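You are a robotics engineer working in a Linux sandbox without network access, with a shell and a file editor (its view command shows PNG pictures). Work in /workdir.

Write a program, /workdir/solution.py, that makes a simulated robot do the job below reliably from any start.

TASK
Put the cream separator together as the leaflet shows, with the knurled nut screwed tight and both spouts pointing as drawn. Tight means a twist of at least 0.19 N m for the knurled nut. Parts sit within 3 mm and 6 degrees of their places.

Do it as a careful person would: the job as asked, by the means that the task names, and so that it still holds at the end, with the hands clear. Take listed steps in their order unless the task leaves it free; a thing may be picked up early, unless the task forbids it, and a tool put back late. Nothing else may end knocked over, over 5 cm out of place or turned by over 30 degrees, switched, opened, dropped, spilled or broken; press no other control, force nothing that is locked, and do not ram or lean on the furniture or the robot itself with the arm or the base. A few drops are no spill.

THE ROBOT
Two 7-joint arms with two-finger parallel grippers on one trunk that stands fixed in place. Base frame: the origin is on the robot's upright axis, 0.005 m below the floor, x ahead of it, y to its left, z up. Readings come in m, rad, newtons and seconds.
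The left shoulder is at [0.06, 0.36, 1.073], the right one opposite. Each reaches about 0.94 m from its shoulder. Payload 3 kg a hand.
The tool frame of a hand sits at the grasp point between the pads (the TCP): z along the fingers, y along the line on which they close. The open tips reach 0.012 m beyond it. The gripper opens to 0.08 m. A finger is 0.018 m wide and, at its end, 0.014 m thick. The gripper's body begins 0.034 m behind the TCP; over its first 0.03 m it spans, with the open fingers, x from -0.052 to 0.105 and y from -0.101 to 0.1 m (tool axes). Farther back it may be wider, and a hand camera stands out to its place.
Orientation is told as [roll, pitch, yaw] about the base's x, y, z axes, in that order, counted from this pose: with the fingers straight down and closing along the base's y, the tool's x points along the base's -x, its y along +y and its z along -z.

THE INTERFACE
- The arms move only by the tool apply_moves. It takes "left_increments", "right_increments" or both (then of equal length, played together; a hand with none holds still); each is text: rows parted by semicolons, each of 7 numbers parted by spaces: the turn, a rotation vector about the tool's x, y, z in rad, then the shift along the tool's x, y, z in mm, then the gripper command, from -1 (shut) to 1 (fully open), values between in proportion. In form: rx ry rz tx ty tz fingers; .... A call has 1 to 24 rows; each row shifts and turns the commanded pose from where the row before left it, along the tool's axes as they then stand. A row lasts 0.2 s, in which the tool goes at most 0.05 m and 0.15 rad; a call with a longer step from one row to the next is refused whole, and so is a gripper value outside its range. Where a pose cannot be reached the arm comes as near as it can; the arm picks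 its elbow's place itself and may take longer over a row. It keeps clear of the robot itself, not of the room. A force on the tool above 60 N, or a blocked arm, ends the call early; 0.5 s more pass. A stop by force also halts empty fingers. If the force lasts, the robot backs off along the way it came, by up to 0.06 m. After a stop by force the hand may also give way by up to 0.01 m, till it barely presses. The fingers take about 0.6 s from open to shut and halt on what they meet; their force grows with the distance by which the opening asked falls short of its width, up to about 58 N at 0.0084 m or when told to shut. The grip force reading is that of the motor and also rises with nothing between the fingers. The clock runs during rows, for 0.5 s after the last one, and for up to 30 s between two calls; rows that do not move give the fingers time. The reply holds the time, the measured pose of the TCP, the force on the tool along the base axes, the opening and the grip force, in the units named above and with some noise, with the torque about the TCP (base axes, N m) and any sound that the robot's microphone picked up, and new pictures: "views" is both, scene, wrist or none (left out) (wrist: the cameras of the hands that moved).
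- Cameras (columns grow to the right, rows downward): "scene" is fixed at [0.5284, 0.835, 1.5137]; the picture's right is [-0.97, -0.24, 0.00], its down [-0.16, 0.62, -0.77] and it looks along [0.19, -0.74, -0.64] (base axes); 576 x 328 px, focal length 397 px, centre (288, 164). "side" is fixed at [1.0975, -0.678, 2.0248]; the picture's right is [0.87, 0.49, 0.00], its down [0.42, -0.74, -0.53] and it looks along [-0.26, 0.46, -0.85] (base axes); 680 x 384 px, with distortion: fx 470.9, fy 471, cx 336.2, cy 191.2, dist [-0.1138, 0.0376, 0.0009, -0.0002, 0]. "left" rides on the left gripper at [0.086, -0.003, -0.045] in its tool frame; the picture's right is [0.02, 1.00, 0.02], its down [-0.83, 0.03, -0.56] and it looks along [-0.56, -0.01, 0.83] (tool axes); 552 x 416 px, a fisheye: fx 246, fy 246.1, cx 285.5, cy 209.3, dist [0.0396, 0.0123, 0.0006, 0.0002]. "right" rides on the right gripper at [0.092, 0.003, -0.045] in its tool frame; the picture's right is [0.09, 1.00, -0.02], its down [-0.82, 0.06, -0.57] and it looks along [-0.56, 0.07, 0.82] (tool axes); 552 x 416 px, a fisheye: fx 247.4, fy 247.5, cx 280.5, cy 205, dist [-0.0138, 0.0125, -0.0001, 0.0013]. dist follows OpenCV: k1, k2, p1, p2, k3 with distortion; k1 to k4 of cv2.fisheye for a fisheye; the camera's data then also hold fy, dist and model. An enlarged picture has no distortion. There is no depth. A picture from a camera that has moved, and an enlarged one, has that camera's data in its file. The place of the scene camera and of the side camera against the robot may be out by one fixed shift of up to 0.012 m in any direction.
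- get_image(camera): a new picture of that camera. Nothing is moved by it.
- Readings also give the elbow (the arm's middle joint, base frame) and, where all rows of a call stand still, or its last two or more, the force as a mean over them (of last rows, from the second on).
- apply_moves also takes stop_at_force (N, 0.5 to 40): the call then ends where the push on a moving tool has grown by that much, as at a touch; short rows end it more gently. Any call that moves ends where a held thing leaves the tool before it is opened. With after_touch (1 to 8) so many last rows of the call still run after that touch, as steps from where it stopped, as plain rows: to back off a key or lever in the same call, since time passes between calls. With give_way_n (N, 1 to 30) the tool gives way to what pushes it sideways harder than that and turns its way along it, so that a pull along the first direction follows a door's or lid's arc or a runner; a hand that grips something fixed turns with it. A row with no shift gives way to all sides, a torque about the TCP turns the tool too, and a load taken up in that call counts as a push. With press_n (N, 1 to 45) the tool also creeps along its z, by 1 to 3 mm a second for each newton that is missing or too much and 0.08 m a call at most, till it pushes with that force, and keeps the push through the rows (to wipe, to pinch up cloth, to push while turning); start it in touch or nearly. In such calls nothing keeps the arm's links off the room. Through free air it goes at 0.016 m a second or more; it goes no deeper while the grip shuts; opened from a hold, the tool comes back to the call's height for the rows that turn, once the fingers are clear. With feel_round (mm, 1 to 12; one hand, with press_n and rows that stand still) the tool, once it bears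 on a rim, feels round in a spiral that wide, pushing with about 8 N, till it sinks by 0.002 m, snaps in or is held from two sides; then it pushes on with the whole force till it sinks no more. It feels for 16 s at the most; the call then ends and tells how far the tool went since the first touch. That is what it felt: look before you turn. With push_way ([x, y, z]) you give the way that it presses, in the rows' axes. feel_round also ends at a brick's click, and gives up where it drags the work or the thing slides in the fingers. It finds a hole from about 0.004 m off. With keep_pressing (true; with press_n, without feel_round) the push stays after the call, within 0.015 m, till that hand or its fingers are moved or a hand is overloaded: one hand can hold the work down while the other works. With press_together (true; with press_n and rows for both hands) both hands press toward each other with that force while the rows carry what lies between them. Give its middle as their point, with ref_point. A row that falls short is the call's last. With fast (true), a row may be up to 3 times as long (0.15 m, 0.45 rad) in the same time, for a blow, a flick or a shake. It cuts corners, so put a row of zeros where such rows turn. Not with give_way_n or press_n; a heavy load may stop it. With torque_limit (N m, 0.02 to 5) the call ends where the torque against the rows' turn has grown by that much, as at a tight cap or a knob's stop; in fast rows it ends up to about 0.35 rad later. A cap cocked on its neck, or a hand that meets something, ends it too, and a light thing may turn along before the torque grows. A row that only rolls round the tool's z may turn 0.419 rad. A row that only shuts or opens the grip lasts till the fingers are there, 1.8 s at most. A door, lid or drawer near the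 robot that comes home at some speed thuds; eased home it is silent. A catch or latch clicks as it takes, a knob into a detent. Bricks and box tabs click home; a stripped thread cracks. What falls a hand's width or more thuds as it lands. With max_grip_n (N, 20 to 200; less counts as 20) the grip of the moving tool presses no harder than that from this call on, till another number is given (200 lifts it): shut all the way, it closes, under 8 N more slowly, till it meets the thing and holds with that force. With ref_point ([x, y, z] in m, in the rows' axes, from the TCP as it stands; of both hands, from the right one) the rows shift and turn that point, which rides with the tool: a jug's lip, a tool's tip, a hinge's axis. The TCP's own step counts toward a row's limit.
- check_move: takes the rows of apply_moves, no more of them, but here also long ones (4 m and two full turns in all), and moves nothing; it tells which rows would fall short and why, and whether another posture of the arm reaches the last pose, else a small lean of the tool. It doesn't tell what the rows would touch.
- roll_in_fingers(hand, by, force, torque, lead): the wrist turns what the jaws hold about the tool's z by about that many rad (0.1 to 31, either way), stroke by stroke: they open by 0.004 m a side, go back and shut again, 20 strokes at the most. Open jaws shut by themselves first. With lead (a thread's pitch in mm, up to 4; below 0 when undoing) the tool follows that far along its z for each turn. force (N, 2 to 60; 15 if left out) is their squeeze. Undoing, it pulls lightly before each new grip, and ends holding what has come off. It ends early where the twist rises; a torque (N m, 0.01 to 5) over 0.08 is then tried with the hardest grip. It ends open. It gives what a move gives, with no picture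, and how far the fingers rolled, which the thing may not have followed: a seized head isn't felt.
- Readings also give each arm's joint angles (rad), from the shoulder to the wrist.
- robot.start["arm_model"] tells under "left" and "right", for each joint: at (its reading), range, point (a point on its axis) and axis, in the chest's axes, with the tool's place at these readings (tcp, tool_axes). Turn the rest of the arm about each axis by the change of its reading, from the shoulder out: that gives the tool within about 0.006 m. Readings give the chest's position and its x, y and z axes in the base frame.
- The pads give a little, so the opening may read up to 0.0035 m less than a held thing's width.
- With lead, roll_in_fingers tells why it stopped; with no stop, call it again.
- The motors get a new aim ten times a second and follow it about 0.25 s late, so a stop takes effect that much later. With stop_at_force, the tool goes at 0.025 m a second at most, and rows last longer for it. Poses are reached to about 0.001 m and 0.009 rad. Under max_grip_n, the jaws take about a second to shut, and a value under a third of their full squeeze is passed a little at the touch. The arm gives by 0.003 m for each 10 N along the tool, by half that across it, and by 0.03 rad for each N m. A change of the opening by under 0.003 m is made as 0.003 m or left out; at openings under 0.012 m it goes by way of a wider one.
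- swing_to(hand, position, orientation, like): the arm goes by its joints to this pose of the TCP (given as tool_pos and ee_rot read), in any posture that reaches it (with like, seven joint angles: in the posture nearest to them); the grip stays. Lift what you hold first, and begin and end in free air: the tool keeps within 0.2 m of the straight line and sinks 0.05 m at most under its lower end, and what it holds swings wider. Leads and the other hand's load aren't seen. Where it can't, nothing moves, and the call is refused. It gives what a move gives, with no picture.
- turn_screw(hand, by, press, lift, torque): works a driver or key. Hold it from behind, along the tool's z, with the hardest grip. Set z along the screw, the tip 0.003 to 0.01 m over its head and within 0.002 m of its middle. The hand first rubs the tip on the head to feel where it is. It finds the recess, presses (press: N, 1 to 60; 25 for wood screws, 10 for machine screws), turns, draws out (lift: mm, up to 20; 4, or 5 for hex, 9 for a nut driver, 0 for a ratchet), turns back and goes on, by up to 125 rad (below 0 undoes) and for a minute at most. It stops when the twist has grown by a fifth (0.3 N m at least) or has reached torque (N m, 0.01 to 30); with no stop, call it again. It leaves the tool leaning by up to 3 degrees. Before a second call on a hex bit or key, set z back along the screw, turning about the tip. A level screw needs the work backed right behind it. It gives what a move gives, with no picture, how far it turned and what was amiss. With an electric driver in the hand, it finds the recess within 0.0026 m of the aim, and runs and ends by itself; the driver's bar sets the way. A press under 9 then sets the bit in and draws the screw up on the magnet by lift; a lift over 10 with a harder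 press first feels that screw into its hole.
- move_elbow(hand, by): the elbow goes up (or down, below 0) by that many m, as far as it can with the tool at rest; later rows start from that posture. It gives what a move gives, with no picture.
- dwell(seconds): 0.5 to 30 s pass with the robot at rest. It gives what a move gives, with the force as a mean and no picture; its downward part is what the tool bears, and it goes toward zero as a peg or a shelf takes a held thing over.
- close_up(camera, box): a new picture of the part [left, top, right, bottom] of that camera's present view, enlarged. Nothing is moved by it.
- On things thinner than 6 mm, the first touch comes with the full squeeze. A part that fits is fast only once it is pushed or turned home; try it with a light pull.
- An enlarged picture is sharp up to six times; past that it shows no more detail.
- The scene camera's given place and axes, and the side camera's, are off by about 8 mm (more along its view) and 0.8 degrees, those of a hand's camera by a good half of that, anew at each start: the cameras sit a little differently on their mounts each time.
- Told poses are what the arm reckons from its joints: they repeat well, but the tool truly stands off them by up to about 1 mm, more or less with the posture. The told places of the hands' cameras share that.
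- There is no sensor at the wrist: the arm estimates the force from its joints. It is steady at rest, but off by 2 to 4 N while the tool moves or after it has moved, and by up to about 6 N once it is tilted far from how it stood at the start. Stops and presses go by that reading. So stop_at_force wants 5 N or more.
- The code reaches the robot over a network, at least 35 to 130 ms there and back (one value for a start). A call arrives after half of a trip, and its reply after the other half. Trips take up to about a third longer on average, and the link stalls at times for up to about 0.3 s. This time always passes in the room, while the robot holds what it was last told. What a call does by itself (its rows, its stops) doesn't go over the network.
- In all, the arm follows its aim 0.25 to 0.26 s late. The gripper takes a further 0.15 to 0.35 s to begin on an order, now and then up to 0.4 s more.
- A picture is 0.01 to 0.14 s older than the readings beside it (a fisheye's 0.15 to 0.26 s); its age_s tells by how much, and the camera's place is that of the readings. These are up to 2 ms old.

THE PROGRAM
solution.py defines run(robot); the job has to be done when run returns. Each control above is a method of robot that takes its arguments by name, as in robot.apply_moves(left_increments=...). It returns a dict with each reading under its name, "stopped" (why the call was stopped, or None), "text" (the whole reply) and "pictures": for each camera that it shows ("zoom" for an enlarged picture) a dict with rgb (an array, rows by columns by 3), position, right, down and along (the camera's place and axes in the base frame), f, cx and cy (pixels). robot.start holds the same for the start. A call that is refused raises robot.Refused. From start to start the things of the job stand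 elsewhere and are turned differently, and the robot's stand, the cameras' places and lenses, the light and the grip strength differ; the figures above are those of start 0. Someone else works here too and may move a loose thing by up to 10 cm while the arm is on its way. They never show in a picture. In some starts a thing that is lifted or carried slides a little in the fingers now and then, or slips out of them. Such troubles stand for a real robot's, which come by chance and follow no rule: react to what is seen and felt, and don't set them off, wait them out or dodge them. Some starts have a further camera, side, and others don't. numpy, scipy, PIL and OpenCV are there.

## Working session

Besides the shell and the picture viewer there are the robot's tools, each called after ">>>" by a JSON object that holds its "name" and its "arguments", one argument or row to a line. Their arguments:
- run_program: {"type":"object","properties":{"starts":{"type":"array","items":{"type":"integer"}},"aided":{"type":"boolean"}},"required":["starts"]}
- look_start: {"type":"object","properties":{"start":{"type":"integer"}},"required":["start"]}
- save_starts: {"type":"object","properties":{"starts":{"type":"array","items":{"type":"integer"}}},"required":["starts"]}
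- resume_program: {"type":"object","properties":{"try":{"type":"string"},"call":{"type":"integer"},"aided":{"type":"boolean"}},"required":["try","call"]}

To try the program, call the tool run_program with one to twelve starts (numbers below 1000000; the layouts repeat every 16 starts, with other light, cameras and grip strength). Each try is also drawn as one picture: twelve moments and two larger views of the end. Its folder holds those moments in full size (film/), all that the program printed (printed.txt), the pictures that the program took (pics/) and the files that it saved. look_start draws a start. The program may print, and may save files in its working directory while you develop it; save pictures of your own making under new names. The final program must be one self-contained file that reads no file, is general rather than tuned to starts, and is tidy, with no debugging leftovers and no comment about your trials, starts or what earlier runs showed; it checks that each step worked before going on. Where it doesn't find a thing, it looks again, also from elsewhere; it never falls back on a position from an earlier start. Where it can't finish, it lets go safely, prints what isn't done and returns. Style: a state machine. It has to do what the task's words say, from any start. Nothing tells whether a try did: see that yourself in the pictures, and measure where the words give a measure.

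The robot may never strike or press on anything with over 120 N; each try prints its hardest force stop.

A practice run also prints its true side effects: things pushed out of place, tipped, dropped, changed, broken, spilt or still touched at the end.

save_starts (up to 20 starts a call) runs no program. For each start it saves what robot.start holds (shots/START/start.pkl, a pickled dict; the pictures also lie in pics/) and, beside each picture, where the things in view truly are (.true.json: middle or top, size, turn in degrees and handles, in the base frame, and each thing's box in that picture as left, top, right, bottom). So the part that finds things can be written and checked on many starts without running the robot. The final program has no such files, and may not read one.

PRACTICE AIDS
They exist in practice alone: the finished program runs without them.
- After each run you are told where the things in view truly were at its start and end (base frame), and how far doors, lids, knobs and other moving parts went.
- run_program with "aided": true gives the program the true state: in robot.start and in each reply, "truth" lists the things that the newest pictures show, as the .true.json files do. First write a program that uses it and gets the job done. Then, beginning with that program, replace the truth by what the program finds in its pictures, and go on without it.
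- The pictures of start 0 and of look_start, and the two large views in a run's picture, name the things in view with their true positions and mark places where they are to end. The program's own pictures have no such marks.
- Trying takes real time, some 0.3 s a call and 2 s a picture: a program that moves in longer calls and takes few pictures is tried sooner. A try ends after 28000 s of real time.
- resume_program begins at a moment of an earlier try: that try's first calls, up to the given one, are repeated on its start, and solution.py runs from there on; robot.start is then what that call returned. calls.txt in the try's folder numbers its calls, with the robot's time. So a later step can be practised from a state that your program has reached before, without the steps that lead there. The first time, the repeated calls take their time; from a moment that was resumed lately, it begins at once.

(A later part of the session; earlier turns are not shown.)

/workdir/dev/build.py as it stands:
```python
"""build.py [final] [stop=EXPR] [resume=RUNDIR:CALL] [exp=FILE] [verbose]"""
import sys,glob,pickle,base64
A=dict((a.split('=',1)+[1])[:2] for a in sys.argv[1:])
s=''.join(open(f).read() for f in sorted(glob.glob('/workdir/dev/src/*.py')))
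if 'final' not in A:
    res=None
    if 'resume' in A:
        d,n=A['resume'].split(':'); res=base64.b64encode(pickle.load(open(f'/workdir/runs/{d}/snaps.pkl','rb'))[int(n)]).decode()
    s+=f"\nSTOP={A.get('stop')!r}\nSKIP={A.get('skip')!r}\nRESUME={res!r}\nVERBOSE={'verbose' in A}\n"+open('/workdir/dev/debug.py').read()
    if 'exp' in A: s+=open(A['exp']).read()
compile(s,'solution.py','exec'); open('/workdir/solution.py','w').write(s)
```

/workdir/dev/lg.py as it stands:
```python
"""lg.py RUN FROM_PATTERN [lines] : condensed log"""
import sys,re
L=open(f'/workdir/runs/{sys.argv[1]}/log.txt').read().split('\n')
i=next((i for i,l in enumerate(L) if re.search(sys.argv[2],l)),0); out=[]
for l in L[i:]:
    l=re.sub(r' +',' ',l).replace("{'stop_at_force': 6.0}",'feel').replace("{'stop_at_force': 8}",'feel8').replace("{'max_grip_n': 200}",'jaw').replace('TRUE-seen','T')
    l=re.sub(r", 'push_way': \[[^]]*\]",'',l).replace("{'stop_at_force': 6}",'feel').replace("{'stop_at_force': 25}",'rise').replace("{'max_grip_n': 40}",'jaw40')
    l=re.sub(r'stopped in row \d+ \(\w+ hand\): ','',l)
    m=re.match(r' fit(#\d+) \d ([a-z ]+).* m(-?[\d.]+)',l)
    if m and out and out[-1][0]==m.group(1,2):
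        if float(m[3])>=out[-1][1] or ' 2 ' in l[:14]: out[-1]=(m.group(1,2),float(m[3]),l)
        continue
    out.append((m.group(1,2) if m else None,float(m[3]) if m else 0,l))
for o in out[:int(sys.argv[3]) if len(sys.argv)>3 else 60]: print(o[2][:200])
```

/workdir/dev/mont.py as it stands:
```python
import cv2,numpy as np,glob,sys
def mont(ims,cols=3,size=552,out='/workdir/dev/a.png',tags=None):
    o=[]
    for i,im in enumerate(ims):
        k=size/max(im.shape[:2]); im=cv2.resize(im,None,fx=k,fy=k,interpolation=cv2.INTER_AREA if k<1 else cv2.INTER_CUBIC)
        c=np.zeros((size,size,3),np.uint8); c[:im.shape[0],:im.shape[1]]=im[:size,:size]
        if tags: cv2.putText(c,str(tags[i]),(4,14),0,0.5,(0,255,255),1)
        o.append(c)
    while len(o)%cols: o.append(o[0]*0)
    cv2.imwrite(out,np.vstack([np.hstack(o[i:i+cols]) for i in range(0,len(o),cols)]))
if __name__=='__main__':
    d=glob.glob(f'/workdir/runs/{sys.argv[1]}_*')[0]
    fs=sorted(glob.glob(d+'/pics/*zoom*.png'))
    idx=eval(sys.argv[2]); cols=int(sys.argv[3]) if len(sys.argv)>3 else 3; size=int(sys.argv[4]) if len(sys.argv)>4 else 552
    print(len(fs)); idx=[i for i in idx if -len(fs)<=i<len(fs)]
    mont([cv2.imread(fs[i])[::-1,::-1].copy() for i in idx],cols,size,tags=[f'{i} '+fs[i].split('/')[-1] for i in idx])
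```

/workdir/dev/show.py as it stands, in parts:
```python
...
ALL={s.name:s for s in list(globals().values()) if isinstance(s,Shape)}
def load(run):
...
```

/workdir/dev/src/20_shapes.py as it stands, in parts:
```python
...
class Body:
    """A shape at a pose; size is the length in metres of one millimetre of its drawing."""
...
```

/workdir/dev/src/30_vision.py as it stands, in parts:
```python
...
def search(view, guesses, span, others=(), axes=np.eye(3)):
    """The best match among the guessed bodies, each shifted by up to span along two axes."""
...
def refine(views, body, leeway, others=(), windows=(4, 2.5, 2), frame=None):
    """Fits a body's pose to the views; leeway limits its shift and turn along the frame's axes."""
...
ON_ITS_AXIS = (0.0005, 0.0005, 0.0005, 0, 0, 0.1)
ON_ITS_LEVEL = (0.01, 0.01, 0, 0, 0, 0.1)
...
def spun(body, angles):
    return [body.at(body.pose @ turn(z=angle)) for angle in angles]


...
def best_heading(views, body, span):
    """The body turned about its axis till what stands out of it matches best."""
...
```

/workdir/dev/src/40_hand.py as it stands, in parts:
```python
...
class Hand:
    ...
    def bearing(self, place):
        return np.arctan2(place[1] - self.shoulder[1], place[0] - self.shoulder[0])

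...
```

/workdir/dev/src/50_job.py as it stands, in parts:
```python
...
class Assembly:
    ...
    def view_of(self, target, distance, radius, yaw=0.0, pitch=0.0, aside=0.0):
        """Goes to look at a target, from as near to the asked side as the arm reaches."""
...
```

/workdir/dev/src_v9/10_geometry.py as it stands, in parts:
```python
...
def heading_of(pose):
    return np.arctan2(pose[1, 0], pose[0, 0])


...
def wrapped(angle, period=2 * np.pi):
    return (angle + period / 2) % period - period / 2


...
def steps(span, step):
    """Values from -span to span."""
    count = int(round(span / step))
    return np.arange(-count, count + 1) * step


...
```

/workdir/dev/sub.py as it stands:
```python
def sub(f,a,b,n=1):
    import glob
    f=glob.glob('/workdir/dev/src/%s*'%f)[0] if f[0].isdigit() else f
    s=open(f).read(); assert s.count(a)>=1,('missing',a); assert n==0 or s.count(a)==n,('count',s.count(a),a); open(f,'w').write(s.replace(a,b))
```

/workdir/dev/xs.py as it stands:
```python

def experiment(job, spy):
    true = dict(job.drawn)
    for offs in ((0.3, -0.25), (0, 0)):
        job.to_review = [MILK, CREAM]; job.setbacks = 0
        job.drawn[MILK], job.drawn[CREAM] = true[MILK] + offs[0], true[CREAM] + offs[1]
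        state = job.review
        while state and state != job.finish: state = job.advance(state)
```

>>> {"name": "resume_program", "arguments": {
  "try": "065_start69",
  "call": 457,
  "aided": true
}}

```text
start 69: the program ran to its end; ended at 982 s after 100 calls; force stops 0; side effects: none; picture: runs/070_start69/film.png
truly, at the start (base frame, m): bowl bottom middle [0.751, -0.285, 0.783], turned -137.0 degrees; rubber ring middle [0.551, -0.433, 0.768]; cone disc middle [0.496, -0.358, 0.774], turned -102.0 degrees; cone disc middle [0.489, -0.427, 0.774], turned -109.0 degrees; cone disc middle [0.482, -0.496, 0.774], turned -102.0 degrees; cone disc middle [0.475, -0.565, 0.774], turned 77.0 degrees; top disc middle [0.562, -0.364, 0.78], turned -168.0 degrees; bowl hood middle [0.592, -0.056, 0.772], turned -100.0 degrees; milk spout middle [0.66, 0.17, 0.773], turned -125.0 degrees; cream spout middle [0.781, -0.479, 0.766], turned 54.0 degrees; float chamber middle [0.844, 0.001, 0.77], turned -124.0 degrees; float middle [0.695, -0.008, 0.763], turned -90.0 degrees; milk tank middle [0.843, 0.18, 0.785], turned -91.0 degrees; tap plug middle [0.568, -0.562, 0.796], turned 147.0 degrees; knurled nut middle [0.54, -0.514, 0.764], turned -92.0 degrees; drying board middle [0.519, -0.465, 0.766], turned -96.0 degrees
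truly, at the end (base frame, m): bowl bottom middle [0.68, -0.191, 0.85], turned -165.0 degrees; rubber ring middle [0.68, -0.192, 0.825]; cone disc middle [0.68, -0.191, 0.833], turned -94.0 degrees; cone disc middle [0.68, -0.191, 0.837], turned -94.0 degrees; cone disc middle [0.68, -0.191, 0.841], turned -90.0 degrees; cone disc middle [0.49, -0.298, 0.756], turned 61.0 degrees; top disc middle [0.563, -0.364, 0.78], turned -168.0 degrees; bowl hood middle [0.603, -0.051, 0.772], turned -102.0 degrees; milk spout middle [0.66, 0.17, 0.773], turned -125.0 degrees; cream spout middle [0.781, -0.479, 0.766], turned 54.0 degrees; float chamber middle [0.846, -0.053, 0.77], turned -94.0 degrees; float middle [0.695, -0.008, 0.763], turned -90.0 degrees; milk tank middle [0.679, -0.192, 0.912], turned -123.0 degrees; tap plug middle [0.569, -0.561, 0.796], turned 146.0 degrees; knurled nut middle [0.541, -0.513, 0.764], turned -93.0 degrees; leaflet middle [0.996, -0.111, 0.877], turned -103.0 degrees
review: the milk spout isn't seen on its seat
review: the milk spout isn't seen on its seat
review: the milk spout isn't seen on its seat
review: the milk spout isn't seen on its seat
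review: the milk spout isn't seen on its seat
review: the milk spout isn't seen on its seat
review: the milk spout isn't seen on its seat
review: the milk spout isn't seen on its seat
review: the milk spout isn't seen on its seat
review: the milk spout isn't seen on its seat
review: the milk spout isn't seen on its seat
review: the milk spout isn't seen on its seat
review: the milk spout isn't seen on its seat
review: the milk spout isn't seen on its seat
review: the milk spout isn't seen on its seat
review: the milk spout isn't seen on its seat
review: the milk spout isn't seen on its seat
review: the milk spout isn't seen on its seat
review: the milk spout isn't seen on its seat
review: the milk spout isn't seen on its seat
review: the milk spout isn't seen on its seat
review: the milk spout isn't seen on its seat
review: the milk spout isn't seen on its seat
review: the milk spout isn't seen on its seat
review: the milk spout isn't seen on its seat
review: the milk spout isn't seen on its seat
done 15, real 139 s
```

```bash
cd /workdir/dev; python3 lg.py 070_start69 '@' 90 | cut -c1-160 | grep -v " rise \| jaw "
```

```text
@457 t0 r0/86MB review right
 fit#459 1 milk spout [ 679.6 -191.2 810.2] h67.7 t0.0 m0.08 T [ -1.7 386.8 -61.2] yaw -125.0 tilt 0 z [0.749, 0.797]
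PRINT review: the milk spout isn't seen on its seat
@459 t809 r4/142MB recover right
@461 t815 r8/142MB review right
 fit#463 1 milk spout [ 679.7 -191.4 810.4] h67.6 t0.0 m0.10 T [ -1.8 386.9 -61.3] yaw -125.0 tilt 0 z [0.749, 0.797]
PRINT review: the milk spout isn't seen on its seat
@463 t816 r11/144MB recover right
@465 t822 r14/144MB review right
 fit#467 1 milk spout [ 679.6 -191.4 810.3] h67.7 t0.0 m0.11 T [ -1.7 386.9 -61.3] yaw -125.0 tilt 0 z [0.749, 0.797]
PRINT review: the milk spout isn't seen on its seat
@467 t824 r17/144MB recover right
@469 t829 r20/144MB review right
 fit#471 1 milk spout [ 679.6 -191.4 810.3] h67.6 t0.0 m0.09 T [ -1.7 386.9 -61.3] yaw -125.0 tilt 0 z [0.749, 0.797]
PRINT review: the milk spout isn't seen on its seat
@471 t831 r23/144MB recover right
@473 t836 r27/144MB review right
 fit#475 1 milk spout [ 679.7 -191.4 810.4] h68.0 t0.0 m0.11 T [ -1.8 386.9 -61.3] yaw -125.0 tilt 0 z [0.749, 0.797]
PRINT review: the milk spout isn't seen on its seat
@475 t838 r30/144MB recover right
@477 t843 r34/144MB review right
 fit#479 1 milk spout [ 679.6 -191.3 810.2] h67.6 t0.0 m0.10 T [ -1.7 386.8 -61.2] yaw -125.0 tilt 0 z [0.749, 0.797]
PRINT review: the milk spout isn't seen on its seat
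@479 t845 r36/144MB recover right
@481 t850 r40/144MB review right
 fit#483 1 milk spout [ 679.8 -191.4 810.4] h67.3 t0.0 m0.10 T [ -1.9 386.9 -61.4] yaw -125.0 tilt 0 z [0.749, 0.797]
PRINT review: the milk spout isn't seen on its seat
@483 t852 r42/144MB recover right
@485 t857 r45/144MB review right
 fit#487 1 milk spout [ 679.8 -191.4 810.4] h67.7 t0.0 m0.11 T [ -1.9 387. -61.4] yaw -125.0 tilt 0 z [0.749, 0.797]
PRINT review: the milk spout isn't seen on its seat
@487 t859 r48/144MB recover right
@489 t864 r51/144MB review right
 fit#491 1 milk spout [ 679.8 -191.4 810.4] h67.2 t0.0 m0.12 T [ -1.9 386.9 -61.4] yaw -125.0 tilt 0 z [0.749, 0.797]
PRINT review: the milk spout isn't seen on its seat
@491 t866 r54/145MB recover right
@493 t871 r57/145MB review right
 fit#495 1 milk spout [ 679.8 -191.3 810.4] h68.0 t0.0 m0.12 T [ -1.9 386.9 -61.3] yaw -125.0 tilt 0 z [0.749, 0.797]
PRINT review: the milk spout isn't seen on its seat
@495 t873 r59/145MB recover right
@497 t878 r62/145MB review right
 fit#499 1 milk spout [ 679.8 -191.3 810.3] h67.2 t0.0 m0.09 T [ -1.9 386.8 -61.3] yaw -125.0 tilt 0 z [0.749, 0.797]
PRINT review: the milk spout isn't seen on its seat
@499 t880 r65/145MB recover right
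@501 t885 r67/145MB review right
 fit#503 1 milk spout [ 679.7 -191.5 810.5] h68.6 t0.0 m0.11 T [ -1.8 387.1 -61.4] yaw -125.0 tilt 0 z [0.749, 0.797]
PRINT review: the milk spout isn't seen on its seat
@503 t887 r70/145MB recover right
@505 t892 r73/145MB review right
 fit#507 1 milk spout [ 679.7 -191.4 810.4] h68.0 t0.0 m0.10 T [ -1.8 387. -61.4] yaw -125.0 tilt 0 z [0.749, 0.797]
PRINT review: the milk spout isn't seen on its seat
@507 t894 r75/145MB review right
 fit#509 1 milk spout [ 679.7 -191.5 810.4] h18.2 t0.0 m0.25 T [ -1.8 387. -61.4] yaw -125.0 tilt 0 z [0.749, 0.797]
PRINT review: the milk spout isn't seen on its seat
@509 t896 r78/145MB recover right
@511 t902 r81/145MB review right
 fit#513 1 milk spout [ 679.7 -191.5 810.4] h19.7 t0.0 m0.25 T [ -1.8 387. -61.4] yaw -125.0 tilt 0 z [0.749, 0.797]
PRINT review: the milk spout isn't seen on its seat
@513 t903 r83/145MB recover right
@515 t909 r86/145MB review right
 fit#517 1 milk spout [ 679.8 -191.4 810.4] h15.3 t0.0 m0.26 T [ -1.9 386.9 -61.4] yaw -125.0 tilt 0 z [0.749, 0.797]
PRINT review: the milk spout isn't seen on its seat
@517 t910 r88/145MB recover right
@519 t916 r91/145MB review right
 fit#521 1 milk spout [ 679.8 -191.4 810.4] h18.1 t0.0 m0.25 T [ -1.9 386.9 -61.4] yaw -125.0 tilt 0 z [0.749, 0.797]
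PRINT review: the milk spout isn't seen on its seat
@521 t918 r93/146MB recover right
@523 t923 r96/146MB review right
 fit#525 1 milk spout [ 679.8 -191.5 810.5] h19.3 t0.0 m0.25 T [ -1.9 387. -61.5] yaw -125.0 tilt 0 z [0.749, 0.797]
PRINT review: the milk spout isn't seen on its seat
@525 t925 r98/146MB recover right
@527 t930 r101/146MB review right
 fit#529 1 milk spout [ 679.7 -191.5 810.4] h19.7 t0.0 m0.25 T [ -1.8 387. -61.4] yaw -125.0 tilt 0 z [0.749, 0.797]
```

```bash
cd /workdir/dev; python3 - <<'E'
from sub import sub
sub('50','''        view = self.view_of(channel, 0.26, 0.1, wrapped(drawn + np.pi - self.hand.bearing(channel)))
''','''        yaw = wrapped(drawn + np.pi - self.hand.bearing(channel)) + 0.4 * np.sin(2 * self.setbacks)
        view = self.view_of(channel, 0.26, 0.1, yaw)
''')
E
sed -i 's/while state and state != job.finish:/while state and state != job.finish and job.setbacks < 6:/' xs.py; python3 build.py resume=065_start72:468 exp=xs.py
```

```text
(no output)
```

>>> {"name": "resume_program", "arguments": {
  "try": "065_start72",
  "call": 468,
  "aided": true
}}

```text
start 72: the program ran to its end; ended at 1320 s after 213 calls; force stops 0; side effects: none; picture: runs/071_start72/film.png
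truly, at the start (base frame, m): bowl bottom middle [0.854, -0.154, 0.78], turned -122.0 degrees; rubber ring middle [0.672, -0.262, 0.762]; cone disc middle [0.594, -0.181, 0.769], turned 142.0 degrees; cone disc middle [0.594, -0.262, 0.769], turned 126.0 degrees; cone disc middle [0.594, -0.343, 0.769], turned 20.0 degrees; cone disc middle [0.594, -0.424, 0.769], turned -177.0 degrees; top disc middle [0.672, -0.181, 0.776], turned -101.0 degrees; bowl hood middle [0.598, 0.092, 0.767], turned -71.0 degrees; milk spout middle [0.62, 0.316, 0.768], turned -88.0 degrees; cream spout middle [0.89, -0.295, 0.759], turned 79.0 degrees; float chamber middle [0.87, 0.159, 0.764], turned -102.0 degrees; float middle [0.719, 0.136, 0.756], turned -98.0 degrees; milk tank middle [0.847, 0.415, 0.782], turned -69.0 degrees; tap plug middle [0.675, -0.396, 0.795], turned 34.0 degrees; knurled nut middle [0.649, -0.326, 0.757], turned 171.0 degrees; drying board middle [0.633, -0.302, 0.76], turned -90.0 degrees
truly, at the end (base frame, m): bowl bottom middle [0.725, -0.002, 0.857], turned -101.0 degrees; rubber ring middle [0.724, -0.002, 0.828]; cone disc middle [0.725, -0.002, 0.837], turned 154.0 degrees; cone disc middle [0.725, -0.002, 0.842], turned 124.0 degrees; cone disc middle [0.725, -0.002, 0.847], turned 35.0 degrees; cone disc middle [0.725, -0.002, 0.852], turned -157.0 degrees; top disc middle [0.724, -0.002, 0.864], turned -97.0 degrees; bowl hood middle [0.725, -0.003, 0.857], turned -93.0 degrees; milk spout middle [0.707, 0.03, 0.839], turned 120.0 degrees; cream spout middle [0.707, -0.033, 0.88], turned -123.0 degrees; float chamber middle [0.726, -0.002, 0.918], turned -114.0 degrees; float middle [0.726, -0.003, 0.923], turned -107.0 degrees; milk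 tank middle [0.725, -0.002, 0.978], turned -102.0 degrees; tap plug middle [0.726, -0.002, 0.985], turned 88.0 degrees; knurled nut middle [0.725, -0.002, 0.891], turned -119.0 degrees; drying board middle [0.633, -0.299, 0.76], turned -90.0 degrees
review: the cream spout isn't seen on its seat
review: the cream spout isn't seen on its seat
done 15, real 665 s
```

```bash
cd /workdir/dev; python3 lg.py 071_start72 '@' 400 | cut -c1-140 | grep  "spout\|: 10}\|turn_plug" | grep -v "^@.*turn_spout" | sed 's/tilt.*//' | head -60
```

```text
 fit#472 1 milk spout [725.5 -2.1 810.9] h114.7 t0.0 m0.54 T [ 0. -0.4 0. ] yaw 117.0 
 #476 {'stop_at_force': 10} [632.8 88.8 839.2] F [3.8, -0.2, 0.1] Tz -0.18 o 0.027 0.6 
@492 t1013 r73/217MB turn_plug tap plug left
 fit#518 1 milk spout [723.9 -2.5 810.8] h134.4 t0.0 m0.71 T [-0.5 -0.7 0.2] yaw 134.0 
 fit#521 1 cream spout [724.8 -2.9 858.9] h-101.9 t0.0 m0.46 T [-1.6 -0.6 1.7] yaw -103.0 
 #525 {'stop_at_force': 10} [629.7 -95.4 876. ] F [1.8, 0.9, -0.7] Tz -0.1 o 0.027 0.1 
@542 t1094 r217/218MB turn_plug tap plug right
 fit#573 1 cream spout [725.4 -2.6 858.5] h-133.2 t0.0 m0.45 T [-2.1 -0.1 2. ] yaw -134.0 
 fit#576 1 milk spout [723.9 -2. 810.5] h132.6 t0.0 m0.57 T [-1. 0.3 0.5] yaw 133.0 
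 #580 {'stop_at_force': 10} [661.4 113.1 837.6] F [0.1, -1.6, 0.3] Tz 0.13 o 0.0264 0.2 
@599 t1186 r394/218MB turn_plug tap plug right
 fit#626 1 milk spout [725.8 -1.2 810.2] h120.0 t0.0 m0.71 T [-0.6 -0.4 0.7] yaw 120.0 
 fit#629 1 cream spout [726.1 -1.9 859.1] h-146.7 t0.0 m0.73 T [-0.5 -0.3 1.5] yaw -147.0 
 #633 {'stop_at_force': 10} [ 656.8 -113.3 878.6] F [-0.8, 0.0, 1.5] Tz -0.01 o 0.027 0.1 
@652 t1285 r555/218MB turn_plug tap plug left
 fit#677 1 cream spout [725.3 -1.8 859.2] h-120.7 t0.0 m0.25 T [ 1.6 -0.6 1.4] yaw -123.0 
PRINT review: the cream spout isn't seen on its seat
 fit#681 1 cream spout [724.9 -1.5 859.1] h-120.6 t0.0 m0.19 T [ 2. -0.9 1.5] yaw -123.0 
PRINT review: the cream spout isn't seen on its seat
```

```bash
cd /workdir/dev; grep "^@" ../runs/071_start72/log.txt | sed -n 1,22p | cut -c1-50 | paste - - ; python3 - <<'E'
from sub import sub
sub('50','''        seen = refine([view], best_heading([view], spout, np.pi / 2), ON_ITS_AXIS, others)
''','''        seen = best_heading([view], spout, np.pi / 2)
        seen = refine([view], search(view, spun(seen, steps(0.04, 0.01)), 0.003, others), ON_ITS_LEVEL, others)
''')
E
python3 build.py; python3 - <<'E'
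import sys; sys.path.insert(0,'/workdir/dev')
import pickle,numpy as np
V=pickle.load(open('/workdir/runs/065_start72/views.pkl','rb')); last=None
for r in V:
    T={t['name']:t for t in r['truth']}
    if 'drying board' in T and T['drying board']['centre']!=last: last=T['drying board']['centre']; print(r['n'],r['state'],r['part'] and r['part'][0],last)
E
sed -n 1,25p show.py
```

```text
@468 t0 r0/86MB review  right	@472 t974 r10/140MB turn_spout  left
@478 t987 r45/140MB check tap plug left	@484 t1000 r60/217MB choose tap plug left
@484 t1000 r61/217MB approach tap plug left	@488 t1007 r67/217MB take tap plug left
@492 t1013 r73/217MB turn_plug tap plug left	@493 t1014 r77/217MB press_home tap plug left
@512 t1031 r134/217MB let_go tap plug left	@514 t1036 r139/217MB check tap plug left
@516 t1037 r142/217MB review  left	@518 t1040 r145/217MB review  left
@521 t1051 r153/217MB turn_spout  right	@527 t1067 r192/217MB check tap plug right
@533 t1079 r205/218MB choose tap plug right	@533 t1079 r205/218MB approach tap plug right
@537 t1086 r211/218MB take tap plug right	@542 t1094 r217/218MB turn_plug tap plug right
@543 t1095 r222/218MB press_home tap plug right	@567 t1116 r315/218MB let_go tap plug right
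@569 t1120 r321/218MB check tap plug right	@571 t1122 r324/218MB review  right
5 measure_base None [0.633, -0.302, 0.76]
139 check rubber ring [0.633, -0.299, 0.76]
"""show.py RUN "call numbers" cols size [raw] : pictures of those looks with the last fit drawn"""
import sys,glob,pickle,cv2,numpy as np,json,os
from mont import mont
G={}
exec(''.join(open(f).read() for f in sorted(glob.glob('/workdir/dev/src/*.py'))).replace('@dataclass','@dataclass'),sys.modules['__main__'].__dict__ if __name__=='__main__' else globals())
ALL={s.name:s for s in list(globals().values()) if isinstance(s,Shape)}
def load(run):
    d=sorted(glob.glob(f'/workdir/runs/{run.rstrip("/")}*'))[0]; V=pickle.load(open(d+'/views.pkl','rb'))
    fs=sorted(glob.glob(d+'/pics/*.json'),key=lambda f:int(os.path.basename(f).split('_')[0])); J=[json.load(open(f)) for f in fs]; k=0
    for r in V:
        p=r['picture']
        for i in range(k,len(fs)):
            j=J[i]
            if np.allclose(j['position'],p['position'],atol=2e-5) and abs(j['f']-p['f'])<0.01 and abs(j['cx']-p['cx'])<0.01: r['file']=fs[i][:-4]+'png'; k=i+1; break
    return V
def view_of(r):
    return View(dict(r['picture'],rgb=cv2.imread(r['file'])[...,::-1].copy()),r['tool'],r['mount'],r['opening'])
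def draw(v,bodies,others=()):
    im=v.picture['rgb'][...,::-1].copy()
    for b in bodies:
        for p in v.pixels(outline(v,b,others)[0]): cv2.circle(im,tuple(int(x*16) for x in p),16,(0,255,0),-1,cv2.LINE_AA,4)
    return im[::-1,::-1].copy()
if __name__=='__main__':
    V=load(sys.argv[1]); ns=eval(sys.argv[2]); ims=[];tags=[]
    for r in V:
```

```bash
cd /workdir/dev; python3 - <<'E'
from show import *
for r in load('071_start72'):
    if r['state']!='review': continue
    v=view_of(r); name=r['fits'][-1][0]
    B=[Body(ALL[n],p,r['size']) for n,p in r['built']]; spout=next(b for b in B if b.shape.name==name); others=[b for b in B if b is not spout]
    seen=best_heading([v],spout,np.pi/2)
    seen=refine([v],search(v,spun(seen,steps(0.04,0.01)),0.003,others),ON_ITS_LEVEL,others)
    print(r['n'],name,'%.1f %.2f'%(np.degrees(heading_of(seen.pose)),seen.match),[t['yaw'] for t in r['truth'] if t['name']==name])
E
cp -r src src_v10; python3 build.py
```

```text
472 milk spout 116.3 0.76 [117.0]
518 milk spout 134.2 0.74 [134.0]
521 cream spout -103.5 0.75 [-103.0]
573 cream spout -134.5 0.76 [-134.0]
576 milk spout 132.9 0.73 [133.0]
626 milk spout 120.1 0.72 [120.0]
629 cream spout -146.7 0.75 [-147.0]
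677 cream spout -122.8 0.58 [-123.0]
681 cream spout -122.7 0.58 [-123.0]
```

>>> {"name": "run_program", "arguments": {
  "starts": [76,77,78,79,80,81,82,83],
  "aided": true
}}

```text
start 76: the program ran to its end; ended at 968 s after 480 calls; force stops 0; side effects: none; picture: runs/072_start76/film.png
truly, at the start (base frame, m): bowl bottom middle [0.851, -0.149, 0.784], turned -83.0 degrees; rubber ring middle [0.616, -0.334, 0.768]; cone disc middle [0.555, -0.259, 0.774], turned 54.0 degrees; cone disc middle [0.547, -0.33, 0.774], turned 54.0 degrees; cone disc middle [0.538, -0.401, 0.774], turned -100.0 degrees; cone disc middle [0.529, -0.472, 0.774], turned -2.0 degrees; top disc middle [0.624, -0.267, 0.78], turned 25.0 degrees; bowl hood middle [0.716, 0.102, 0.772], turned -88.0 degrees; milk spout middle [0.676, 0.25, 0.773], turned -110.0 degrees; cream spout middle [0.781, -0.347, 0.766], turned 88.0 degrees; float chamber middle [0.85, 0.004, 0.77], turned -91.0 degrees; float middle [0.575, -0.064, 0.763], turned -133.0 degrees; milk tank middle [0.858, 0.293, 0.786], turned -82.0 degrees; tap plug middle [0.601, -0.46, 0.797], turned -125.0 degrees; knurled nut middle [0.61, -0.406, 0.764], turned 54.0 degrees; drying board middle [0.576, -0.369, 0.766], turned -97.0 degrees
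truly, at the end (base frame, m): bowl bottom middle [0.708, -0.089, 0.852], turned -107.0 degrees; rubber ring middle [0.709, -0.089, 0.827]; cone disc middle [0.708, -0.089, 0.835], turned 52.0 degrees; cone disc middle [0.708, -0.089, 0.839], turned 82.0 degrees; cone disc middle [0.708, -0.089, 0.843], turned -68.0 degrees; cone disc middle [0.708, -0.089, 0.847], turned 52.0 degrees; top disc middle [0.708, -0.089, 0.858], turned 22.0 degrees; bowl hood middle [0.707, -0.088, 0.852], turned -106.0 degrees; milk spout middle [0.695, -0.059, 0.836], turned 112.0 degrees; cream spout middle [0.687, -0.115, 0.872], turned -130.0 degrees; float chamber middle [0.707, -0.09, 0.906], turned -100.0 degrees; float middle [0.707, -0.09, 0.911], turned -135.0 degrees; milk tank middle [0.706, -0.09, 0.959], turned -108.0 degrees; tap plug middle [0.707, -0.089, 0.965], turned -99.0 degrees; knurled nut middle [0.708, -0.089, 0.882], turned -98.0 degrees
approach: the bowl bottom is no longer where it was
done 15, real 1856 s

start 77: the program ran to its end; ended at 2043 s after 912 calls; force stops 0; side effects: none; picture: runs/072_start77/film.png
truly, at the start (base frame, m): bowl bottom middle [0.832, -0.195, 0.784], turned -113.0 degrees; rubber ring middle [0.643, -0.306, 0.767]; cone disc middle [0.589, -0.217, 0.774], turned 134.0 degrees; cone disc middle [0.573, -0.291, 0.774], turned -57.0 degrees; cone disc middle [0.557, -0.364, 0.774], turned -20.0 degrees; cone disc middle [0.542, -0.438, 0.774], turned 21.0 degrees; top disc middle [0.66, -0.232, 0.78], turned 90.0 degrees; bowl hood middle [0.581, -0.034, 0.772], turned -114.0 degrees; milk spout middle [0.677, 0.244, 0.773], turned -108.0 degrees; cream spout middle [0.847, -0.361, 0.765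], turned 99.0 degrees; float chamber middle [0.826, 0.019, 0.77], turned -72.0 degrees; float middle [0.675, 0.011, 0.762], turned -101.0 degrees; milk tank middle [0.883, 0.248, 0.786], turned -95.0 degrees; tap plug middle [0.597, -0.439, 0.798], turned -40.0 degrees; knurled nut middle [0.612, -0.362, 0.763], turned -90.0 degrees; drying board middle [0.601, -0.335, 0.765], turned -102.0 degrees
truly, at the end (base frame, m): bowl bottom middle [0.706, -0.087, 0.856], turned -106.0 degrees; rubber ring middle [0.665, -0.334, 0.761]; cone disc middle [0.598, -0.216, 0.774], turned 134.0 degrees; cone disc middle [0.581, -0.29, 0.774], turned -57.0 degrees; cone disc middle [0.564, -0.364, 0.774], turned -20.0 degrees; cone disc middle [0.549, -0.438, 0.774], turned 21.0 degrees; top disc middle [0.666, -0.231, 0.78], turned 91.0 degrees; bowl hood middle [0.581, -0.034, 0.772], turned -114.0 degrees; milk spout middle [0.677, 0.244, 0.773], turned -108.0 degrees; cream spout middle [0.847, -0.361, 0.765], turned 99.0 degrees; float chamber middle [0.826, 0.019, 0.77], turned -72.0 degrees; float middle [0.675, 0.011, 0.762], turned -101.0 degrees; milk tank middle [0.883, 0.248, 0.786], turned -95.0 degrees; tap plug middle [0.564, -0.483, 0.764], turned -73.0 degrees; knurled nut middle [0.617, -0.362, 0.763], turned -89.0 degrees
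check: the rubber ring isn't seen on its seat
check: the rubber ring isn't seen on its seat
take: the hand met something on its way to the rubber ring
take: the hand met something on its way to the rubber ring
take: the hand met something on its way to the rubber ring
take: the hand met something on its way to the rubber ring
take: the hand met something on its way to the rubber ring
check: the rubber ring isn't seen on its seat
look_for: the rubber ring wasn't found
look_for: the rubber ring wasn't found
look_for: the rubber ring wasn't found
look_for: the rubber ring wasn't found
look_for: the rubber ring wasn't found
Not done: the rubber ring wasn't seen to sit as drawn.
Not done: the cone disc wasn't seen to sit as drawn.
Not done: the cone disc wasn't seen to sit as drawn.
Not done: the cone disc wasn't seen to sit as drawn.
Not done: the cone disc wasn't seen to sit as drawn.
Not done: the top disc wasn't seen to sit as drawn.
Not done: the bowl hood wasn't seen to sit as drawn.
Not done: the knurled nut wasn't seen to sit as drawn.
Not done: the milk spout wasn't seen to sit as drawn.
Not done: the cream spout wasn't seen to sit as drawn.
Not done: the float chamber wasn't seen to sit as drawn.
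Not done: the float wasn't seen to sit as drawn.
Not done: the milk tank wasn't seen to sit as drawn.
Not done: the tap plug wasn't seen to sit as drawn.
done 1, real 2297 s

start 78: the program ran to its end; ended at 864 s after 444 calls; force stops 0; side effects: none; picture: runs/072_start78/film.png
truly, at the start (base frame, m): bowl bottom middle [0.584, -0.136, 0.772], turned -142.0 degrees; rubber ring middle [0.621, -0.382, 0.755]; cone disc middle [0.563, -0.295, 0.762], turned -126.0 degrees; cone disc middle [0.551, -0.369, 0.762], turned 32.0 degrees; cone disc middle [0.54, -0.444, 0.762], turned -80.0 degrees; cone disc middle [0.528, -0.518, 0.762], turned 141.0 degrees; top disc middle [0.635, -0.306, 0.769], turned 31.0 degrees; bowl hood middle [0.8, -0.329, 0.76], turned -111.0 degrees; milk spout middle [0.645, 0.164, 0.761], turned -100.0 degrees; cream spout middle [0.806, -0.485, 0.753], turned 110.0 degrees; float chamber middle [0.808, 0.004, 0.758], turned -70.0 degrees; float middle [0.603, 0.002, 0.75], turned -121.0 degrees; milk tank middle [0.837, 0.159, 0.774], turned -124.0 degrees; tap plug middle [0.599, -0.529, 0.786], turned -161.0 degrees; knurled nut middle [0.62, -0.448, 0.751], turned -67.0 degrees; drying board middle [0.581, -0.412, 0.753], turned -99.0 degrees
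truly, at the end (base frame, m): bowl bottom middle [0.703, -0.159, 0.844], turned -171.0 degrees; rubber ring middle [0.703, -0.161, 0.817]; cone disc middle [0.704, -0.16, 0.826], turned -138.0 degrees; cone disc middle [0.704, -0.16, 0.83], turned 42.0 degrees; cone disc middle [0.704, -0.16, 0.835], turned -69.0 degrees; cone disc middle [0.704, -0.16, 0.84], turned 153.0 degrees; top disc middle [0.703, -0.16, 0.851], turned 33.0 degrees; bowl hood middle [0.704, -0.16, 0.845], turned -111.0 degrees; milk spout middle [0.694, -0.127, 0.827], turned 108.0 degrees; cream spout middle [0.683, -0.185, 0.865], turned -130.0 degrees; float chamber middle [0.704, -0.16, 0.9], turned -83.0 degrees; float middle [0.703, -0.159, 0.906], turned -143.0 degrees; milk tank middle [0.702, -0.16, 0.957], turned -151.0 degrees; tap plug middle [0.703, -0.16, 0.963], turned -102.0 degrees; knurled nut middle [0.703, -0.159, 0.876], turned 78.0 degrees
done 15, real 1423 s

start 79: the program ran to its end; ended at 903 s after 460 calls; force stops 0; side effects: none; picture: runs/072_start79/film.png
truly, at the start (base frame, m): bowl bottom middle [0.834, -0.003, 0.784], turned -87.0 degrees; rubber ring middle [0.684, -0.203, 0.767]; cone disc middle [0.601, -0.134, 0.774], turned -98.0 degrees; cone disc middle [0.61, -0.211, 0.774], turned -60.0 degrees; cone disc middle [0.62, -0.288, 0.774], turned 31.0 degrees; cone disc middle [0.63, -0.365, 0.774], turned 73.0 degrees; top disc middle [0.674, -0.125, 0.781], turned -129.0 degrees; bowl hood middle [0.576, 0.04, 0.772], turned -101.0 degrees; milk spout middle [0.849, -0.265, 0.773], turned 68.0 degrees; cream spout middle [0.573, 0.367, 0.765], turned -95.0 degrees; float chamber middle [0.754, 0.223, 0.77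], turned -68.0 degrees; float middle [0.608, 0.214, 0.762], turned -79.0 degrees; milk tank middle [0.746, 0.396, 0.786], turned -94.0 degrees; tap plug middle [0.72, -0.334, 0.799], turned -175.0 degrees; knurled nut middle [0.686, -0.268, 0.763], turned -35.0 degrees; drying board middle [0.652, -0.245, 0.765], turned -83.0 degrees
truly, at the end (base frame, m): bowl bottom middle [0.707, 0.054, 0.859], turned -94.0 degrees; rubber ring middle [0.709, 0.054, 0.83]; cone disc middle [0.708, 0.054, 0.839], turned -97.0 degrees; cone disc middle [0.708, 0.054, 0.844], turned -7.0 degrees; cone disc middle [0.708, 0.054, 0.848], turned 53.0 degrees; cone disc middle [0.708, 0.054, 0.853], turned 113.0 degrees; top disc middle [0.708, 0.054, 0.864], turned -127.0 degrees; bowl hood middle [0.707, 0.054, 0.858], turned -117.0 degrees; milk spout middle [0.687, 0.083, 0.841], turned 125.0 degrees; cream spout middle [0.692, 0.024, 0.88], turned -116.0 degrees; float chamber middle [0.707, 0.055, 0.916], turned -76.0 degrees; float middle [0.706, 0.054, 0.921], turned -88.0 degrees; milk tank middle [0.707, 0.054, 0.974], turned -115.0 degrees; tap plug middle [0.707, 0.054, 0.98], turned -86.0 degrees; knurled nut middle [0.707, 0.054, 0.891], turned 114.0 degrees
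approach: the milk spout is no longer where it was
carry: the left arm didn't get there (stopped in row 4 (left hand): the held thing left the tool; the commanded pose is now the measured one)
done 15, real 1521 s

start 80: the program ran to its end; ended at 1055 s after 509 calls; force stops 0; side effects: none; picture: runs/072_start80/film.png
truly, at the start (base frame, m): bowl bottom middle [0.596, 0.047, 0.782], turned -91.0 degrees; rubber ring middle [0.678, -0.29, 0.766]; cone disc middle [0.615, -0.208, 0.772], turned -163.0 degrees; cone disc middle [0.607, -0.282, 0.772], turned -16.0 degrees; cone disc middle [0.599, -0.357, 0.772], turned -140.0 degrees; cone disc middle [0.591, -0.431, 0.772], turned -45.0 degrees; top disc middle [0.686, -0.216, 0.778], turned -99.0 degrees; bowl hood middle [0.84, -0.152, 0.77], turned -92.0 degrees; milk spout middle [0.634, 0.315, 0.771], turned -94.0 degrees; cream spout middle [0.887, -0.294, 0.763], turned 75.0 degrees; float chamber middle [0.856, 0.061, 0.768], turned -142.0 degrees; float middle [0.578, 0.174, 0.76], turned -109.0 degrees; milk tank middle [0.849, 0.412, 0.784], turned -86.0 degrees; tap plug middle [0.648, -0.453, 0.796], turned -130.0 degrees; knurled nut middle [0.677, -0.378, 0.761], turned 103.0 degrees; drying board middle [0.639, -0.323, 0.763], turned -96.0 degrees
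truly, at the end (base frame, m): bowl bottom middle [0.725, -0.003, 0.854], turned -100.0 degrees; rubber ring middle [0.724, -0.002, 0.827]; cone disc middle [0.725, -0.003, 0.835], turned -150.0 degrees; cone disc middle [0.725, -0.003, 0.839], turned 0.0 degrees; cone disc middle [0.725, -0.003, 0.844], turned -90.0 degrees; cone disc middle [0.725, -0.003, 0.848], turned -30.0 degrees; top disc middle [0.725, -0.003, 0.859], turned -90.0 degrees; bowl hood middle [0.726, -0.003, 0.854], turned -86.0 degrees; milk spout middle [0.708, 0.027, 0.837], turned 119.0 degrees; cream spout middle [0.707, -0.032, 0.875], turned -120.0 degrees; float chamber middle [0.725, -0.004, 0.909], turned -149.0 degrees; float middle [0.724, -0.004, 0.914], turned -111.0 degrees; milk tank middle [0.724, -0.004, 0.965], turned -116.0 degrees; tap plug middle [0.725, -0.004, 0.971], turned -92.0 degrees; knurled nut middle [0.725, -0.003, 0.885], turned -57.0 degrees
carry: the right arm didn't get there (stopped in row 5 (right hand): the held thing left the tool; the commanded pose is now the measured one)
carry: the right arm didn't get there (stopped in row 15 (right hand): the held thing left the tool; the commanded pose is now the measured one)
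done 15, real 1917 s

start 81: the program ran to its end; ended at 865 s after 444 calls; force stops 0; side effects: none; picture: runs/072_start81/film.png
truly, at the start (base frame, m): bowl bottom middle [0.602, 0.013, 0.787], turned -122.0 degrees; rubber ring middle [0.695, -0.195, 0.77]; cone disc middle [0.608, -0.133, 0.777], turned 74.0 degrees; cone disc middle [0.622, -0.211, 0.777], turned -114.0 degrees; cone disc middle [0.636, -0.288, 0.777], turned -59.0 degrees; cone disc middle [0.65, -0.366, 0.777], turned 59.0 degrees; top disc middle [0.682, -0.12, 0.783], turned -108.0 degrees; bowl hood middle [0.892, -0.082, 0.775], turned -118.0 degrees; milk spout middle [0.838, 0.407, 0.776], turned -124.0 degrees; cream spout middle [0.884, -0.233, 0.767], turned 90.0 degrees; float chamber middle [0.851, 0.121, 0.772], turned -118.0 degrees; float middle [0.613, 0.094, 0.764], turned -50.0 degrees; milk tank middle [0.653, 0.322, 0.789], turned -128.0 degrees; tap plug middle [0.724, -0.352, 0.802], turned 161.0 degrees; knurled nut middle [0.691, -0.289, 0.765], turned 69.0 degrees; drying board middle [0.666, -0.243, 0.768], turned -80.0 degrees
truly, at the end (base frame, m): bowl bottom middle [0.745, 0.018, 0.863], turned -101.0 degrees; rubber ring middle [0.746, 0.017, 0.834]; cone disc middle [0.745, 0.018, 0.843], turned 78.0 degrees; cone disc middle [0.745, 0.018, 0.848], turned -102.0 degrees; cone disc middle [0.745, 0.017, 0.852], turned -42.0 degrees; cone disc middle [0.745, 0.017, 0.857], turned 78.0 degrees; top disc middle [0.745, 0.017, 0.868], turned -102.0 degrees; bowl hood middle [0.745, 0.017, 0.862], turned -114.0 degrees; milk spout middle [0.729, 0.049, 0.845], turned 118.0 degrees; cream spout middle [0.727, -0.014,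 0.885], turned -120.0 degrees; float chamber middle [0.744, 0.017, 0.922], turned -135.0 degrees; float middle [0.746, 0.016, 0.927], turned -51.0 degrees; milk tank middle [0.744, 0.017, 0.98], turned -147.0 degrees; tap plug middle [0.744, 0.017, 0.987], turned -92.0 degrees; knurled nut middle [0.745, 0.018, 0.896], turned -119.0 degrees
done 15, real 1483 s

start 82: the program ran to its end; ended at 2050 s after 859 calls; force stops 0; side effects: none; picture: runs/072_start82/film.png
truly, at the start (base frame, m): bowl bottom middle [0.832, -0.001, 0.786], turned -68.0 degrees; rubber ring middle [0.701, -0.127, 0.768]; cone disc middle [0.603, -0.076, 0.775], turned -106.0 degrees; cone disc middle [0.628, -0.152, 0.775], turned -73.0 degrees; cone disc middle [0.652, -0.229, 0.775], turned 9.0 degrees; cone disc middle [0.677, -0.305, 0.775], turned 77.0 degrees; top disc middle [0.677, -0.052, 0.782], turned 56.0 degrees; bowl hood middle [0.575, 0.141, 0.773], turned -101.0 degrees; milk spout middle [0.726, 0.514, 0.774], turned -84.0 degrees; cream spout middle [0.896, -0.234, 0.765], turned 132.0 degrees; float chamber middle [0.799, 0.225, 0.771], turned -120.0 degrees; float middle [0.663, 0.212, 0.762], turned -92.0 degrees; milk tank middle [0.573, 0.399, 0.788], turned -77.0 degrees; tap plug middle [0.746, -0.259, 0.801], turned 52.0 degrees; knurled nut middle [0.719, -0.214, 0.763], turned -35.0 degrees; drying board middle [0.677, -0.179, 0.766], turned -72.0 degrees
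truly, at the end (base frame, m): bowl bottom middle [0.712, 0.1, 0.863], turned -20.0 degrees; rubber ring middle [0.716, 0.084, 0.843]; cone disc middle [0.603, -0.076, 0.775], turned -106.0 degrees; cone disc middle [0.628, -0.152, 0.775], turned -73.0 degrees; cone disc middle [0.652, -0.229, 0.775], turned 9.0 degrees; cone disc middle [0.677, -0.305, 0.775], turned 77.0 degrees; top disc middle [0.677, -0.052, 0.782], turned 56.0 degrees; bowl hood middle [0.575, 0.141, 0.773], turned -101.0 degrees; milk spout middle [0.726, 0.514, 0.774], turned -84.0 degrees; cream spout middle [0.896, -0.234, 0.765], turned 132.0 degrees; float chamber middle [0.799, 0.225, 0.771], turned -120.0 degrees; float middle [0.663, 0.212, 0.762], turned -92.0 degrees; milk tank middle [0.573, 0.399, 0.788], turned -77.0 degrees; tap plug middle [0.746, -0.259, 0.801], turned 52.0 degrees; knurled nut middle [0.719, -0.214, 0.763], turned -35.0 degrees
approach: the bowl bottom is no longer where it was
check: the rubber ring isn't seen on its seat
look_for: the rubber ring wasn't found
look_for: the rubber ring wasn't found
look_for: the rubber ring wasn't found
look_for: the rubber ring wasn't found
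look_for: the rubber ring wasn't found
look_for: the rubber ring wasn't found
check: the rubber ring isn't seen on its seat
look_for: the rubber ring wasn't found
look_for: the rubber ring wasn't found
draw_near: the rubber ring can't be reached
look_for: the rubber ring wasn't found
Not done: the rubber ring wasn't seen to sit as drawn.
Not done: the cone disc wasn't seen to sit as drawn.
Not done: the cone disc wasn't seen to sit as drawn.
Not done: the cone disc wasn't seen to sit as drawn.
Not done: the cone disc wasn't seen to sit as drawn.
Not done: the top disc wasn't seen to sit as drawn.
Not done: the bowl hood wasn't seen to sit as drawn.
Not done: the knurled nut wasn't seen to sit as drawn.
Not done: the milk spout wasn't seen to sit as drawn.
Not done: the cream spout wasn't seen to sit as drawn.
Not done: the float chamber wasn't seen to sit as drawn.
Not done: the float wasn't seen to sit as drawn.
Not done: the milk tank wasn't seen to sit as drawn.
Not done: the tap plug wasn't seen to sit as drawn.
done 1, real 2130 s

start 83: the program ran to its end; ended at 907 s after 449 calls; force stops 0; side effects: none; picture: runs/072_start83/film.png
truly, at the start (base frame, m): bowl bottom middle [0.808, -0.12, 0.783], turned -103.0 degrees; rubber ring middle [0.656, -0.25, 0.768]; cone disc middle [0.596, -0.171, 0.773], turned 55.0 degrees; cone disc middle [0.587, -0.242, 0.773], turned -154.0 degrees; cone disc middle [0.577, -0.313, 0.773], turned -177.0 degrees; cone disc middle [0.567, -0.384, 0.773], turned 41.0 degrees; top disc middle [0.664, -0.18, 0.78], turned -150.0 degrees; bowl hood middle [0.677, 0.063, 0.771], turned -52.0 degrees; milk spout middle [0.624, 0.254, 0.772], turned -74.0 degrees; cream spout middle [0.818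, -0.274, 0.765], turned 73.0 degrees; float chamber middle [0.804, 0.166, 0.77], turned -70.0 degrees; float middle [0.583, 0.091, 0.762], turned -98.0 degrees; milk tank middle [0.821, 0.362, 0.785], turned -99.0 degrees; tap plug middle [0.649, -0.378, 0.796], turned -48.0 degrees; knurled nut middle [0.666, -0.307, 0.763], turned -131.0 degrees; drying board middle [0.616, -0.282, 0.765], turned -98.0 degrees
truly, at the end (base frame, m): bowl bottom middle [0.725, -0.048, 0.852], turned -99.0 degrees; rubber ring middle [0.725, -0.048, 0.826]; cone disc middle [0.725, -0.048, 0.834], turned 60.0 degrees; cone disc middle [0.725, -0.048, 0.838], turned -150.0 degrees; cone disc middle [0.725, -0.048, 0.842], turned -180.0 degrees; cone disc middle [0.725, -0.048, 0.846], turned 60.0 degrees; top disc middle [0.725, -0.048, 0.857], turned -150.0 degrees; bowl hood middle [0.724, -0.048, 0.852], turned -58.0 degrees; milk spout middle [0.71, -0.02, 0.835], turned 118.0 degrees; cream spout middle [0.708, -0.076, 0.872], turned -122.0 degrees; float chamber middle [0.725, -0.048, 0.905], turned -79.0 degrees; float middle [0.726, -0.048, 0.91], turned -104.0 degrees; milk tank middle [0.724, -0.048, 0.958], turned -131.0 degrees; tap plug middle [0.725, -0.048, 0.964], turned -92.0 degrees
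done 15, real 1578 s
```

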